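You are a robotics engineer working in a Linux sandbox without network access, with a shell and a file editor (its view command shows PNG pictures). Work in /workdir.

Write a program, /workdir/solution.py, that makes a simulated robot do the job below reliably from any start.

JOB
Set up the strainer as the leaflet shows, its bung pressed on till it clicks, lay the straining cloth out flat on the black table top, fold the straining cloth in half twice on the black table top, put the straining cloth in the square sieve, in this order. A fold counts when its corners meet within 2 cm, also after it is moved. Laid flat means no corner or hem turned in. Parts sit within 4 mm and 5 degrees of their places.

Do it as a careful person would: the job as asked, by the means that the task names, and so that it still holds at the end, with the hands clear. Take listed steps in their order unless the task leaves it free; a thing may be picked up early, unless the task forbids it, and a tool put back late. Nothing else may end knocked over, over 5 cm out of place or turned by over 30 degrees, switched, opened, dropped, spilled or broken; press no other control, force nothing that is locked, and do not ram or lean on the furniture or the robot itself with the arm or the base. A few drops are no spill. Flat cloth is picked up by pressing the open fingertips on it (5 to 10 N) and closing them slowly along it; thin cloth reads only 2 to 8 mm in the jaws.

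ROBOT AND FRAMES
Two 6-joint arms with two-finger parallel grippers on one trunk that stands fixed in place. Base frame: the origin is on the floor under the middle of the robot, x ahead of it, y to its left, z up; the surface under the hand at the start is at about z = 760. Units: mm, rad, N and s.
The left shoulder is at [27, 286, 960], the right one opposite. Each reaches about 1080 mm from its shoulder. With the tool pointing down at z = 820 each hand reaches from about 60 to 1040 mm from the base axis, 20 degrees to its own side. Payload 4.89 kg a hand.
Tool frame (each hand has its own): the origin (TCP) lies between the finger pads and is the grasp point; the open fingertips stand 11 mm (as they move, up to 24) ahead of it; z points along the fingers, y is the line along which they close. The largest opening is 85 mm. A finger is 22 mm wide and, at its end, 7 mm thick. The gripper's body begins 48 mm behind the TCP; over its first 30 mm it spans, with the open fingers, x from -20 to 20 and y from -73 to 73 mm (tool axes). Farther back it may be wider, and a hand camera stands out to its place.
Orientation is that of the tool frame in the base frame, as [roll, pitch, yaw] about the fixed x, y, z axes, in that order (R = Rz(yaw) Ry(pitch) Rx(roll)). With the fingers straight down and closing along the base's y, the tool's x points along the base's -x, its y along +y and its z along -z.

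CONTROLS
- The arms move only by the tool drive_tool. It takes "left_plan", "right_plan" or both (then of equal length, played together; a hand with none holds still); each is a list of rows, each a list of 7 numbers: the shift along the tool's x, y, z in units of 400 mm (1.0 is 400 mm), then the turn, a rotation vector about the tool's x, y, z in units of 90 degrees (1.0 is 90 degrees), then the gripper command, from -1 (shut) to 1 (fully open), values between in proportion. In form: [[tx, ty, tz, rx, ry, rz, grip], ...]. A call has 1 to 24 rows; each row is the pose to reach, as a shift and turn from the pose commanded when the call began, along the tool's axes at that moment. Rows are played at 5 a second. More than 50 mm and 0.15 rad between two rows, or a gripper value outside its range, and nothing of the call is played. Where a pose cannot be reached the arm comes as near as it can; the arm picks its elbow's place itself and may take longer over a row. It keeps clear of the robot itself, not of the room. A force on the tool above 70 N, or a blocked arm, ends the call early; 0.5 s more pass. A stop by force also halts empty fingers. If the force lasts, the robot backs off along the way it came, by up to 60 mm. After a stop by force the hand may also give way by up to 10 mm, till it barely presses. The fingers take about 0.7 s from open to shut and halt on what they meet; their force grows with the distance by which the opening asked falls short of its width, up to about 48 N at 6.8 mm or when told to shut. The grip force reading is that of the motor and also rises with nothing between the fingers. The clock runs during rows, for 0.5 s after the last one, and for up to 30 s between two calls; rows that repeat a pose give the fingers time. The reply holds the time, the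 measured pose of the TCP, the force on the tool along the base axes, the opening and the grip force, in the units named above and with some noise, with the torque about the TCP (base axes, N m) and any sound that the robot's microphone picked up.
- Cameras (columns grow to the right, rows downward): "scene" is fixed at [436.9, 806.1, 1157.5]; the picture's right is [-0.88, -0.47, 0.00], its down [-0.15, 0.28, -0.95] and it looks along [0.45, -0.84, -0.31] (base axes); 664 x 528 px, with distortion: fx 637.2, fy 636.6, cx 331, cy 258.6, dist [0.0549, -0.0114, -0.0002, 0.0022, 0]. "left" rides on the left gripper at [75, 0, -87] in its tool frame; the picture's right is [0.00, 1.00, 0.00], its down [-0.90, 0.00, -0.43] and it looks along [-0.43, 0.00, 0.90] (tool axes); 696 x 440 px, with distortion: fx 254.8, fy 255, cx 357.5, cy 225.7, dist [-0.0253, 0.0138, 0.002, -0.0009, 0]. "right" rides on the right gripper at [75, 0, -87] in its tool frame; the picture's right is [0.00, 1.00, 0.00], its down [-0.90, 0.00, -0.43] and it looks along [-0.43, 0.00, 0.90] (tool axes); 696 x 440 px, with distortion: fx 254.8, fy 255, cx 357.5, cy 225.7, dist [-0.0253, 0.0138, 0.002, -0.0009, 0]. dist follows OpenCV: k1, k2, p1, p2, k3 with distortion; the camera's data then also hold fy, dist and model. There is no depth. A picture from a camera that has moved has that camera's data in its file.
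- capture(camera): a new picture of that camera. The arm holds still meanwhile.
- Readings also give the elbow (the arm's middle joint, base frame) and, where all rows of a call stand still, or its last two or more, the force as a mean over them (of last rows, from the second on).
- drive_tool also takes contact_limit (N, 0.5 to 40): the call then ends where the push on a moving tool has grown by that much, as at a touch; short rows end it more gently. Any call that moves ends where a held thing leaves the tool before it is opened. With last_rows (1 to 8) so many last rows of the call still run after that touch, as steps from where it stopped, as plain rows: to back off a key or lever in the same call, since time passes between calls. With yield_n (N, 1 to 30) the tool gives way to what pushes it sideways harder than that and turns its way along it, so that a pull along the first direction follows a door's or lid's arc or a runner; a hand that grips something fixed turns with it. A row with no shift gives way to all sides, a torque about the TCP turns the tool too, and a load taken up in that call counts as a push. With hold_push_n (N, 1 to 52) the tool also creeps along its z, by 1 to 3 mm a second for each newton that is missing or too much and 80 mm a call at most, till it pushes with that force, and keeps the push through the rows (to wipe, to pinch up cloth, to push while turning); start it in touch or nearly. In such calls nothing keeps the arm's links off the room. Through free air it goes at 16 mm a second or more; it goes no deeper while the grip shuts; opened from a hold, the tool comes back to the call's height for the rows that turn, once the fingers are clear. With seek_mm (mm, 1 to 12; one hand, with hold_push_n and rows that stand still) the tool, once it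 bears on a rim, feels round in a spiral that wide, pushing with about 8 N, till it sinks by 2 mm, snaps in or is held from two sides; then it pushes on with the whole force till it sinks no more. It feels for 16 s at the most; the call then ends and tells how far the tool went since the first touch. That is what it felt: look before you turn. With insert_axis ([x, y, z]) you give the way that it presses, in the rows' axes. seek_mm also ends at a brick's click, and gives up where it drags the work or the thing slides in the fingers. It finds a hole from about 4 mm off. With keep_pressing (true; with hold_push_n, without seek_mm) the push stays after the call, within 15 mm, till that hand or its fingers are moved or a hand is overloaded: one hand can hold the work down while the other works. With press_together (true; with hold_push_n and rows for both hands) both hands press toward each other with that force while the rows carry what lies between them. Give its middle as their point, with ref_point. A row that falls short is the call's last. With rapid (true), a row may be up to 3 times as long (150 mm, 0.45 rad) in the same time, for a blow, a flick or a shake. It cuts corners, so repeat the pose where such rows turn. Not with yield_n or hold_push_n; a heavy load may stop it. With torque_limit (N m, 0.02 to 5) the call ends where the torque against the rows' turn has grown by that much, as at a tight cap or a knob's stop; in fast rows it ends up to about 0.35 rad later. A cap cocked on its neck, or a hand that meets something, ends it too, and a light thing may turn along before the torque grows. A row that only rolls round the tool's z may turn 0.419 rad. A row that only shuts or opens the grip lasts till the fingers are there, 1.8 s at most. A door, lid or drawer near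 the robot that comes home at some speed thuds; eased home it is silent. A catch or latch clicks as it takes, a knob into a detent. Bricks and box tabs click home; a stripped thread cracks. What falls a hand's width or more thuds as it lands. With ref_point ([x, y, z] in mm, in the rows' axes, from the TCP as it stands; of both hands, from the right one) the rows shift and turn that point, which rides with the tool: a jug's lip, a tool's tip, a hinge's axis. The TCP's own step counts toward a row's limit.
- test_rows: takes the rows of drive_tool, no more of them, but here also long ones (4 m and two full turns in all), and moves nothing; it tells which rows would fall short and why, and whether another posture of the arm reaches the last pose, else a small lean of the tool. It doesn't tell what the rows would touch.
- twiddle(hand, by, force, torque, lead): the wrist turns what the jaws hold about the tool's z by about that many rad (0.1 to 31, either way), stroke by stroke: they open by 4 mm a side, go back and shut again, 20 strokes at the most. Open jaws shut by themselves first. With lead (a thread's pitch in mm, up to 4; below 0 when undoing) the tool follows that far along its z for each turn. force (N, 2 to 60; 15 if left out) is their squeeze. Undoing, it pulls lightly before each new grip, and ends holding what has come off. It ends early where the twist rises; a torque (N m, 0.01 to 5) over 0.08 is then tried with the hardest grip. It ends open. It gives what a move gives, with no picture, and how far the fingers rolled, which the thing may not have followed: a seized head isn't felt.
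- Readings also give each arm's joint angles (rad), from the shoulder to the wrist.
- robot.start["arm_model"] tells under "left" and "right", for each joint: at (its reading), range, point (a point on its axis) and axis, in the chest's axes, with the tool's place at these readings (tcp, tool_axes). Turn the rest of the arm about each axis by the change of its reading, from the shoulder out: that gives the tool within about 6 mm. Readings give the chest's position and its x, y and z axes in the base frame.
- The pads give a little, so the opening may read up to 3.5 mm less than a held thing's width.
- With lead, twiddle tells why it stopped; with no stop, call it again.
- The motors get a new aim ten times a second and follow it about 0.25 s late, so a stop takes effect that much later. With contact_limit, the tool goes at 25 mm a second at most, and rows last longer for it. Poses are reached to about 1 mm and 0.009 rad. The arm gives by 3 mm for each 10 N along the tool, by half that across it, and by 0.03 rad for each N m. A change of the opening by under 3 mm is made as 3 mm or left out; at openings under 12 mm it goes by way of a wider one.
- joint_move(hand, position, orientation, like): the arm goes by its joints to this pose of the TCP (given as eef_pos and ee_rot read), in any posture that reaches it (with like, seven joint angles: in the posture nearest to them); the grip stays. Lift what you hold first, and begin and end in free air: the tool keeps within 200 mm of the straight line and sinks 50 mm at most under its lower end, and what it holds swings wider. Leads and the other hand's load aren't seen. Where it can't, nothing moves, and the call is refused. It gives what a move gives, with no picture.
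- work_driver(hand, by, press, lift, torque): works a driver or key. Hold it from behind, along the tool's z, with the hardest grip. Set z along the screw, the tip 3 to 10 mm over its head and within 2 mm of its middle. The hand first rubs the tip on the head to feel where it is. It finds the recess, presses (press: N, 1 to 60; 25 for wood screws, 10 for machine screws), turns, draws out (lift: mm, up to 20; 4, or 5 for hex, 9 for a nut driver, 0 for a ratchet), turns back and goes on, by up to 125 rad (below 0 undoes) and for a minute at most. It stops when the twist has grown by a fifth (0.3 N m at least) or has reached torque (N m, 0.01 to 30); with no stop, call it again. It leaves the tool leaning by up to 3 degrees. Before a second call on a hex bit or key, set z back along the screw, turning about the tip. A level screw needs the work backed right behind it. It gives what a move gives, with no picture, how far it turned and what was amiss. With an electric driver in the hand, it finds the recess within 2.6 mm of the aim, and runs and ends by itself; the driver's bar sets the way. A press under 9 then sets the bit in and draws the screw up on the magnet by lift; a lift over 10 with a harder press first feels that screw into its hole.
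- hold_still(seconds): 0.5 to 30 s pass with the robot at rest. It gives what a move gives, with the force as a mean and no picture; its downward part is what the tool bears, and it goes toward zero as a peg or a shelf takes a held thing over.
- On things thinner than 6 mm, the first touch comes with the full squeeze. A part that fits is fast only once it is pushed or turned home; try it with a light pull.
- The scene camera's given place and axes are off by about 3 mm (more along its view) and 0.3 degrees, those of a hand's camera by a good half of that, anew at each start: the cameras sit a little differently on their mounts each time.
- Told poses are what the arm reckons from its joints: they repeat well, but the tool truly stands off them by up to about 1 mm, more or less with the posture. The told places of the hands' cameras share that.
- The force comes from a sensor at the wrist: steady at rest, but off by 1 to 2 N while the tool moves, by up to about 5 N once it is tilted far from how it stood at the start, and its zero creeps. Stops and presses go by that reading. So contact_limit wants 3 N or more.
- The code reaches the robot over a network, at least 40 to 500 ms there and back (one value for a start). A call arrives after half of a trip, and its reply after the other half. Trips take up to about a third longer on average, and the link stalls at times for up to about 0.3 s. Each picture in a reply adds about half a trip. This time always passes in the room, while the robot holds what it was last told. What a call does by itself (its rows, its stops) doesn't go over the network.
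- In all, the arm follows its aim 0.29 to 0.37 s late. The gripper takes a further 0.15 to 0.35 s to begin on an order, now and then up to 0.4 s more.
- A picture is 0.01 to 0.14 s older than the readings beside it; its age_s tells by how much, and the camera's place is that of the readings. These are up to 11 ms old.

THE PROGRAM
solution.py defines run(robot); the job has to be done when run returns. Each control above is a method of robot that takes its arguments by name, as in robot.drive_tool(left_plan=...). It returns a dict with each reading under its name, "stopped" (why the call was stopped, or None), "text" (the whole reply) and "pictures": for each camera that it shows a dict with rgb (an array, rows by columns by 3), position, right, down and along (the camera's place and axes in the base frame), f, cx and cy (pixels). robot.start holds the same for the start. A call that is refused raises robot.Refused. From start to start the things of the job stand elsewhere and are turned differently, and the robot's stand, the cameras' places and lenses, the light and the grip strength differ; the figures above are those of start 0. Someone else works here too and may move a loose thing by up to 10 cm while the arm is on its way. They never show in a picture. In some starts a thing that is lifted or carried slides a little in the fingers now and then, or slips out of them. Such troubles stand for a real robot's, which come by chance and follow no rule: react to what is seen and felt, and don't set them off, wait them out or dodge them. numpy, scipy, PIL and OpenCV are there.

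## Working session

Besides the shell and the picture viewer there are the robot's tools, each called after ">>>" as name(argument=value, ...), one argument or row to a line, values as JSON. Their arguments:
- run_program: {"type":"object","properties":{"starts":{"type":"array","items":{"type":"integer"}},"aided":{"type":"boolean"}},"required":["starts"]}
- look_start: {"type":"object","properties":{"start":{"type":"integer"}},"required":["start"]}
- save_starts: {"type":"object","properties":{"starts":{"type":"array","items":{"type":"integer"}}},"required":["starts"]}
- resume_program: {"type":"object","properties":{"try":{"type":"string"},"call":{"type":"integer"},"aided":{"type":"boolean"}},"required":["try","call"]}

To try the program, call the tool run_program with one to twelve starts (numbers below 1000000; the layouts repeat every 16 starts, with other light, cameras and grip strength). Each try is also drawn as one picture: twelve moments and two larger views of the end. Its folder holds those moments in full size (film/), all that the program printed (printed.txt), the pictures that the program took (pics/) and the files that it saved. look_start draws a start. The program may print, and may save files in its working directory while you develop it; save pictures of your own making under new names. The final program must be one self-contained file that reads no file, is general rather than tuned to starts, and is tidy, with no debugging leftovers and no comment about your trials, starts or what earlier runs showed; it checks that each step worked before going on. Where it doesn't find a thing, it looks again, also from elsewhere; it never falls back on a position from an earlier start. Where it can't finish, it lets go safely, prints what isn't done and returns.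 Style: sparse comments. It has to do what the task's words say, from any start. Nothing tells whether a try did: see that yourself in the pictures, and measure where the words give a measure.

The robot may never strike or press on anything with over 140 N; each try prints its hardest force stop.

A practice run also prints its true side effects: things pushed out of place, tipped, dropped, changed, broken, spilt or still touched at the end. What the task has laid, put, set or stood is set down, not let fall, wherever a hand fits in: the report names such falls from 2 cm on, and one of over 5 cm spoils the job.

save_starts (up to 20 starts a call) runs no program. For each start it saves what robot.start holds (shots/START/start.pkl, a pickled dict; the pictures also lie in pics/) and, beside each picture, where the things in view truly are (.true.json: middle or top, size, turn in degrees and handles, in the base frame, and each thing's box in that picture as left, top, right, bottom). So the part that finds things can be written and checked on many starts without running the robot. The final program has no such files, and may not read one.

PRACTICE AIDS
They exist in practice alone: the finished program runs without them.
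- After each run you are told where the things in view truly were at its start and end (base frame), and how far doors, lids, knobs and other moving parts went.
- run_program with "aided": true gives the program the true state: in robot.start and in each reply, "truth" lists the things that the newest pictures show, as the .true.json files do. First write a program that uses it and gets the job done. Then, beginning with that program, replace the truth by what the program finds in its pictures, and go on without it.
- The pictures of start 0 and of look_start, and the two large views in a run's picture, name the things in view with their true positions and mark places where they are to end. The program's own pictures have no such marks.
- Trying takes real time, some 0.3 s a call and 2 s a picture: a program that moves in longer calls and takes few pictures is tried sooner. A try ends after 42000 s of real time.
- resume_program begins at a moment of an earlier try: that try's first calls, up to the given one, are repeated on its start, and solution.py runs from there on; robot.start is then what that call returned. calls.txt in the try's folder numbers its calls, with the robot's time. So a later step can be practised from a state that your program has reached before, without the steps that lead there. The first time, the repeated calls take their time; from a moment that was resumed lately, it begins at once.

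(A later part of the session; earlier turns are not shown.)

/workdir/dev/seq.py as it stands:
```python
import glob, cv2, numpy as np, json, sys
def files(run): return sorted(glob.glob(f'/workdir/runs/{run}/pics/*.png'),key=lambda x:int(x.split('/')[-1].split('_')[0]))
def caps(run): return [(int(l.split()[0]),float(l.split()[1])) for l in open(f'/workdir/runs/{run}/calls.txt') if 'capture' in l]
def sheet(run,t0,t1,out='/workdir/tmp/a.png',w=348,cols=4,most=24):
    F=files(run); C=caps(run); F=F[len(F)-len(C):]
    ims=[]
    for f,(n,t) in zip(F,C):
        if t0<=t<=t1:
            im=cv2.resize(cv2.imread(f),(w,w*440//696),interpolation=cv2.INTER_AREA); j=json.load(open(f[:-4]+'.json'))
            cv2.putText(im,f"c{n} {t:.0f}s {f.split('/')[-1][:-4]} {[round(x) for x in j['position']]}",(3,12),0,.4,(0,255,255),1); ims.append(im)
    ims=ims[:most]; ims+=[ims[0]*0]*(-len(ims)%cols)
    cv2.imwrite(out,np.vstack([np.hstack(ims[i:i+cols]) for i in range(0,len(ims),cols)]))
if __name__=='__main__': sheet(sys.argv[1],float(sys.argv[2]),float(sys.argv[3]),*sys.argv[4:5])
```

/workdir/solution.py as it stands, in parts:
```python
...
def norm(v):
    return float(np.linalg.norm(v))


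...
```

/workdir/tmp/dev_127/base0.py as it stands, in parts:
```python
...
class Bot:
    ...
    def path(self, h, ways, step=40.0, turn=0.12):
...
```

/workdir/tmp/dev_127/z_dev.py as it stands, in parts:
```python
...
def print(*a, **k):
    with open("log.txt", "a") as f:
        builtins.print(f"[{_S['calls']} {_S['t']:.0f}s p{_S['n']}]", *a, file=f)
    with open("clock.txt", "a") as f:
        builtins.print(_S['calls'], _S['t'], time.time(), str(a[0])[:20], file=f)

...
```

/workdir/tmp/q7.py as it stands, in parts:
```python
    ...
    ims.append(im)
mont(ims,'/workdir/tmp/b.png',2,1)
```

```bash
cd /workdir && cmp solution.py tmp/solution_133.py && cmp solution.py runs/133_start1058/solution.py && echo same; python3 - <<'E'
import numpy as np
from scipy.spatial.distance import pdist
T={1049:([712,380,85],[714,378],[[782,376],[711,382],[643,386]],[[657,442,815],[658,442,814],[651,449,822],[648,448,817]]),
1050:([518,348,6],[518,348],[[525,278],[518,347],[510,417]],[[452,272,818],[455,270,816],[455,274,814],[457,273,814]]),
1051:([616,437,-71],[617,436],[[550,413],[616,436],[682,460]],[[528,483,814],[528,478,818],[527,475,815],[528,474,814]]),
1052:([727,451,103],[729,452],[[660,435],[728,452],[796,466]],[[647,509,817],[642,507,817],[653,514,814],[646,513,815]]),
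1053:([719,371,-17],[717,370],[[699,305],[718,370],[739,438]],[[662,454,818],[657,450,814],[658,447,814],[654,444,814]]),
1054:([761,275,-25],[762,276],[[731,211],[762,275],[792,338]],[[684,237,817],[690,227,818],[683,240,814],[693,235,814]]),
1055:([678,358,85],[678,358],[[748,352],[678,359],[609,364]],[[612,433,814],[618,419,819],[612,428,815],[610,427,814]]),
1056:([821,321,2],[820,321],[[823,250],[821,320],[818,391]],[[755,249,821],[760,248,819],[754,251,819],[753,251,819]]),
1057:([667,469,-141],[667,469],[[711,414],[667,468],[623,523]],[[568,476,821],[561,485,818],[566,487,816],[573,482,820]]),
1058:([644,215,-148],[645,214],[[681,156],[643,215],[608,274]],[[664,310,819],[663,310,816],[669,306,813],[664,306,819]])}
for s,(p,sv,B,K) in T.items():
    a=np.radians(p[2]);seats=np.array(p[:2])+np.outer([-70,0,70],[-np.sin(a),np.cos(a)])
    print(s,'gap %.1f'%pdist(K).max(),'sieve %.1f'%np.hypot(sv[0]-p[0],sv[1]-p[1]),'bars %.1f'%max(np.linalg.norm(seats-b,axis=1).min() for b in B))
import sys;sys.path.insert(0,'dev')
from seq import *
sheet('133_start1054',2960,3200,most=16)
ims=[]
for s in T:
    im=cv2.resize(cv2.imread(sorted(glob.glob(f'runs/133_start{s}/film/*'),key=lambda f:int(f.split('/')[-1][:2]))[-1]),(400,250));cv2.putText(im,str(s),(3,16),0,.6,(0,255,255),1);ims.append(im)
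ims+=[ims[0]*0]*2
cv2.imwrite('tmp/b.png',np.vstack([np.hstack(ims[i:i+4]) for i in (0,4,8)]))
E
grep -n -i -E "open\(|pickle|truth|\blog\(|peek\(|_S\[|TODO" solution.py | grep -v "np.log" | head
```

```text
same
1049 gap 12.7 sieve 2.8 bars 2.2
1050 gap 6.5 sieve 0.0 bars 1.0
1051 gap 9.0 sieve 1.4 bars 1.2
1052 gap 13.4 sieve 2.2 bars 1.4
1053 gap 13.4 sieve 2.2 bars 1.4
1054 gap 15.3 sieve 1.4 bars 1.5
1055 gap 16.0 sieve 0.0 bars 1.0
1056 gap 7.6 sieve 1.0 bars 1.1
1057 gap 12.5 sieve 0.0 bars 1.0
1058 gap 8.8 sieve 1.4 bars 1.2
```

View /workdir/tmp/a.png

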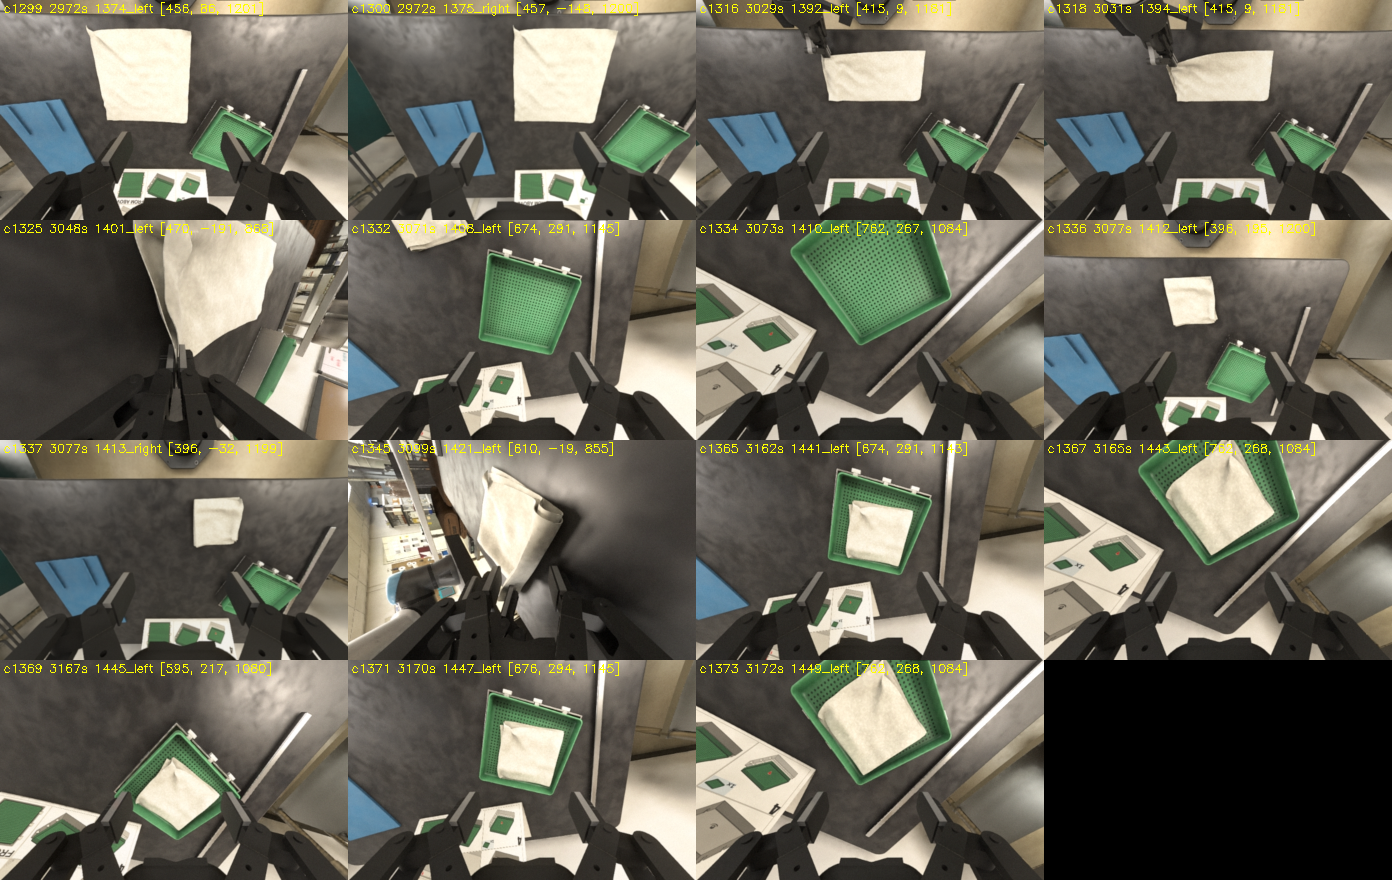

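View /workdir/tmp/b.png

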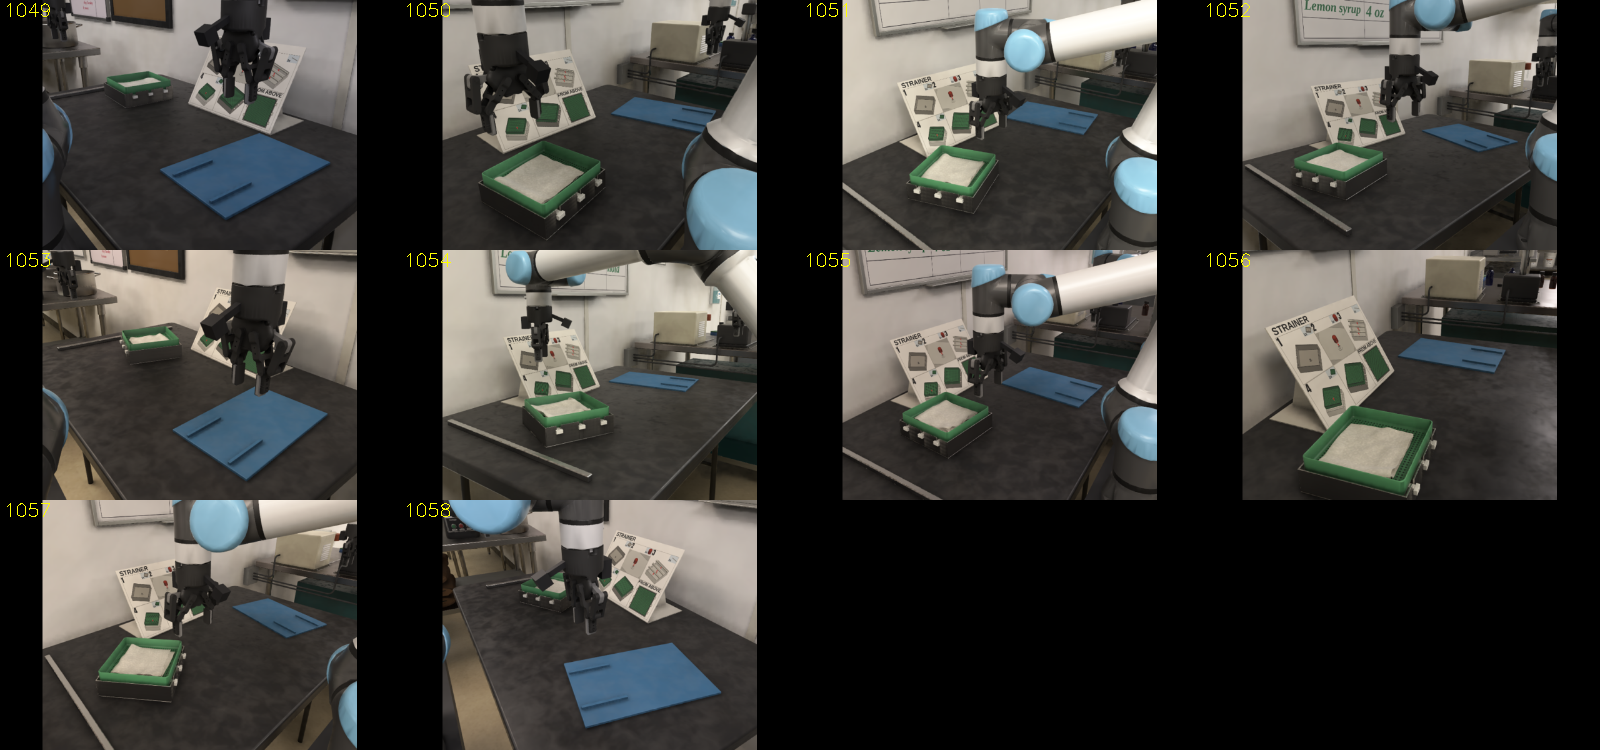

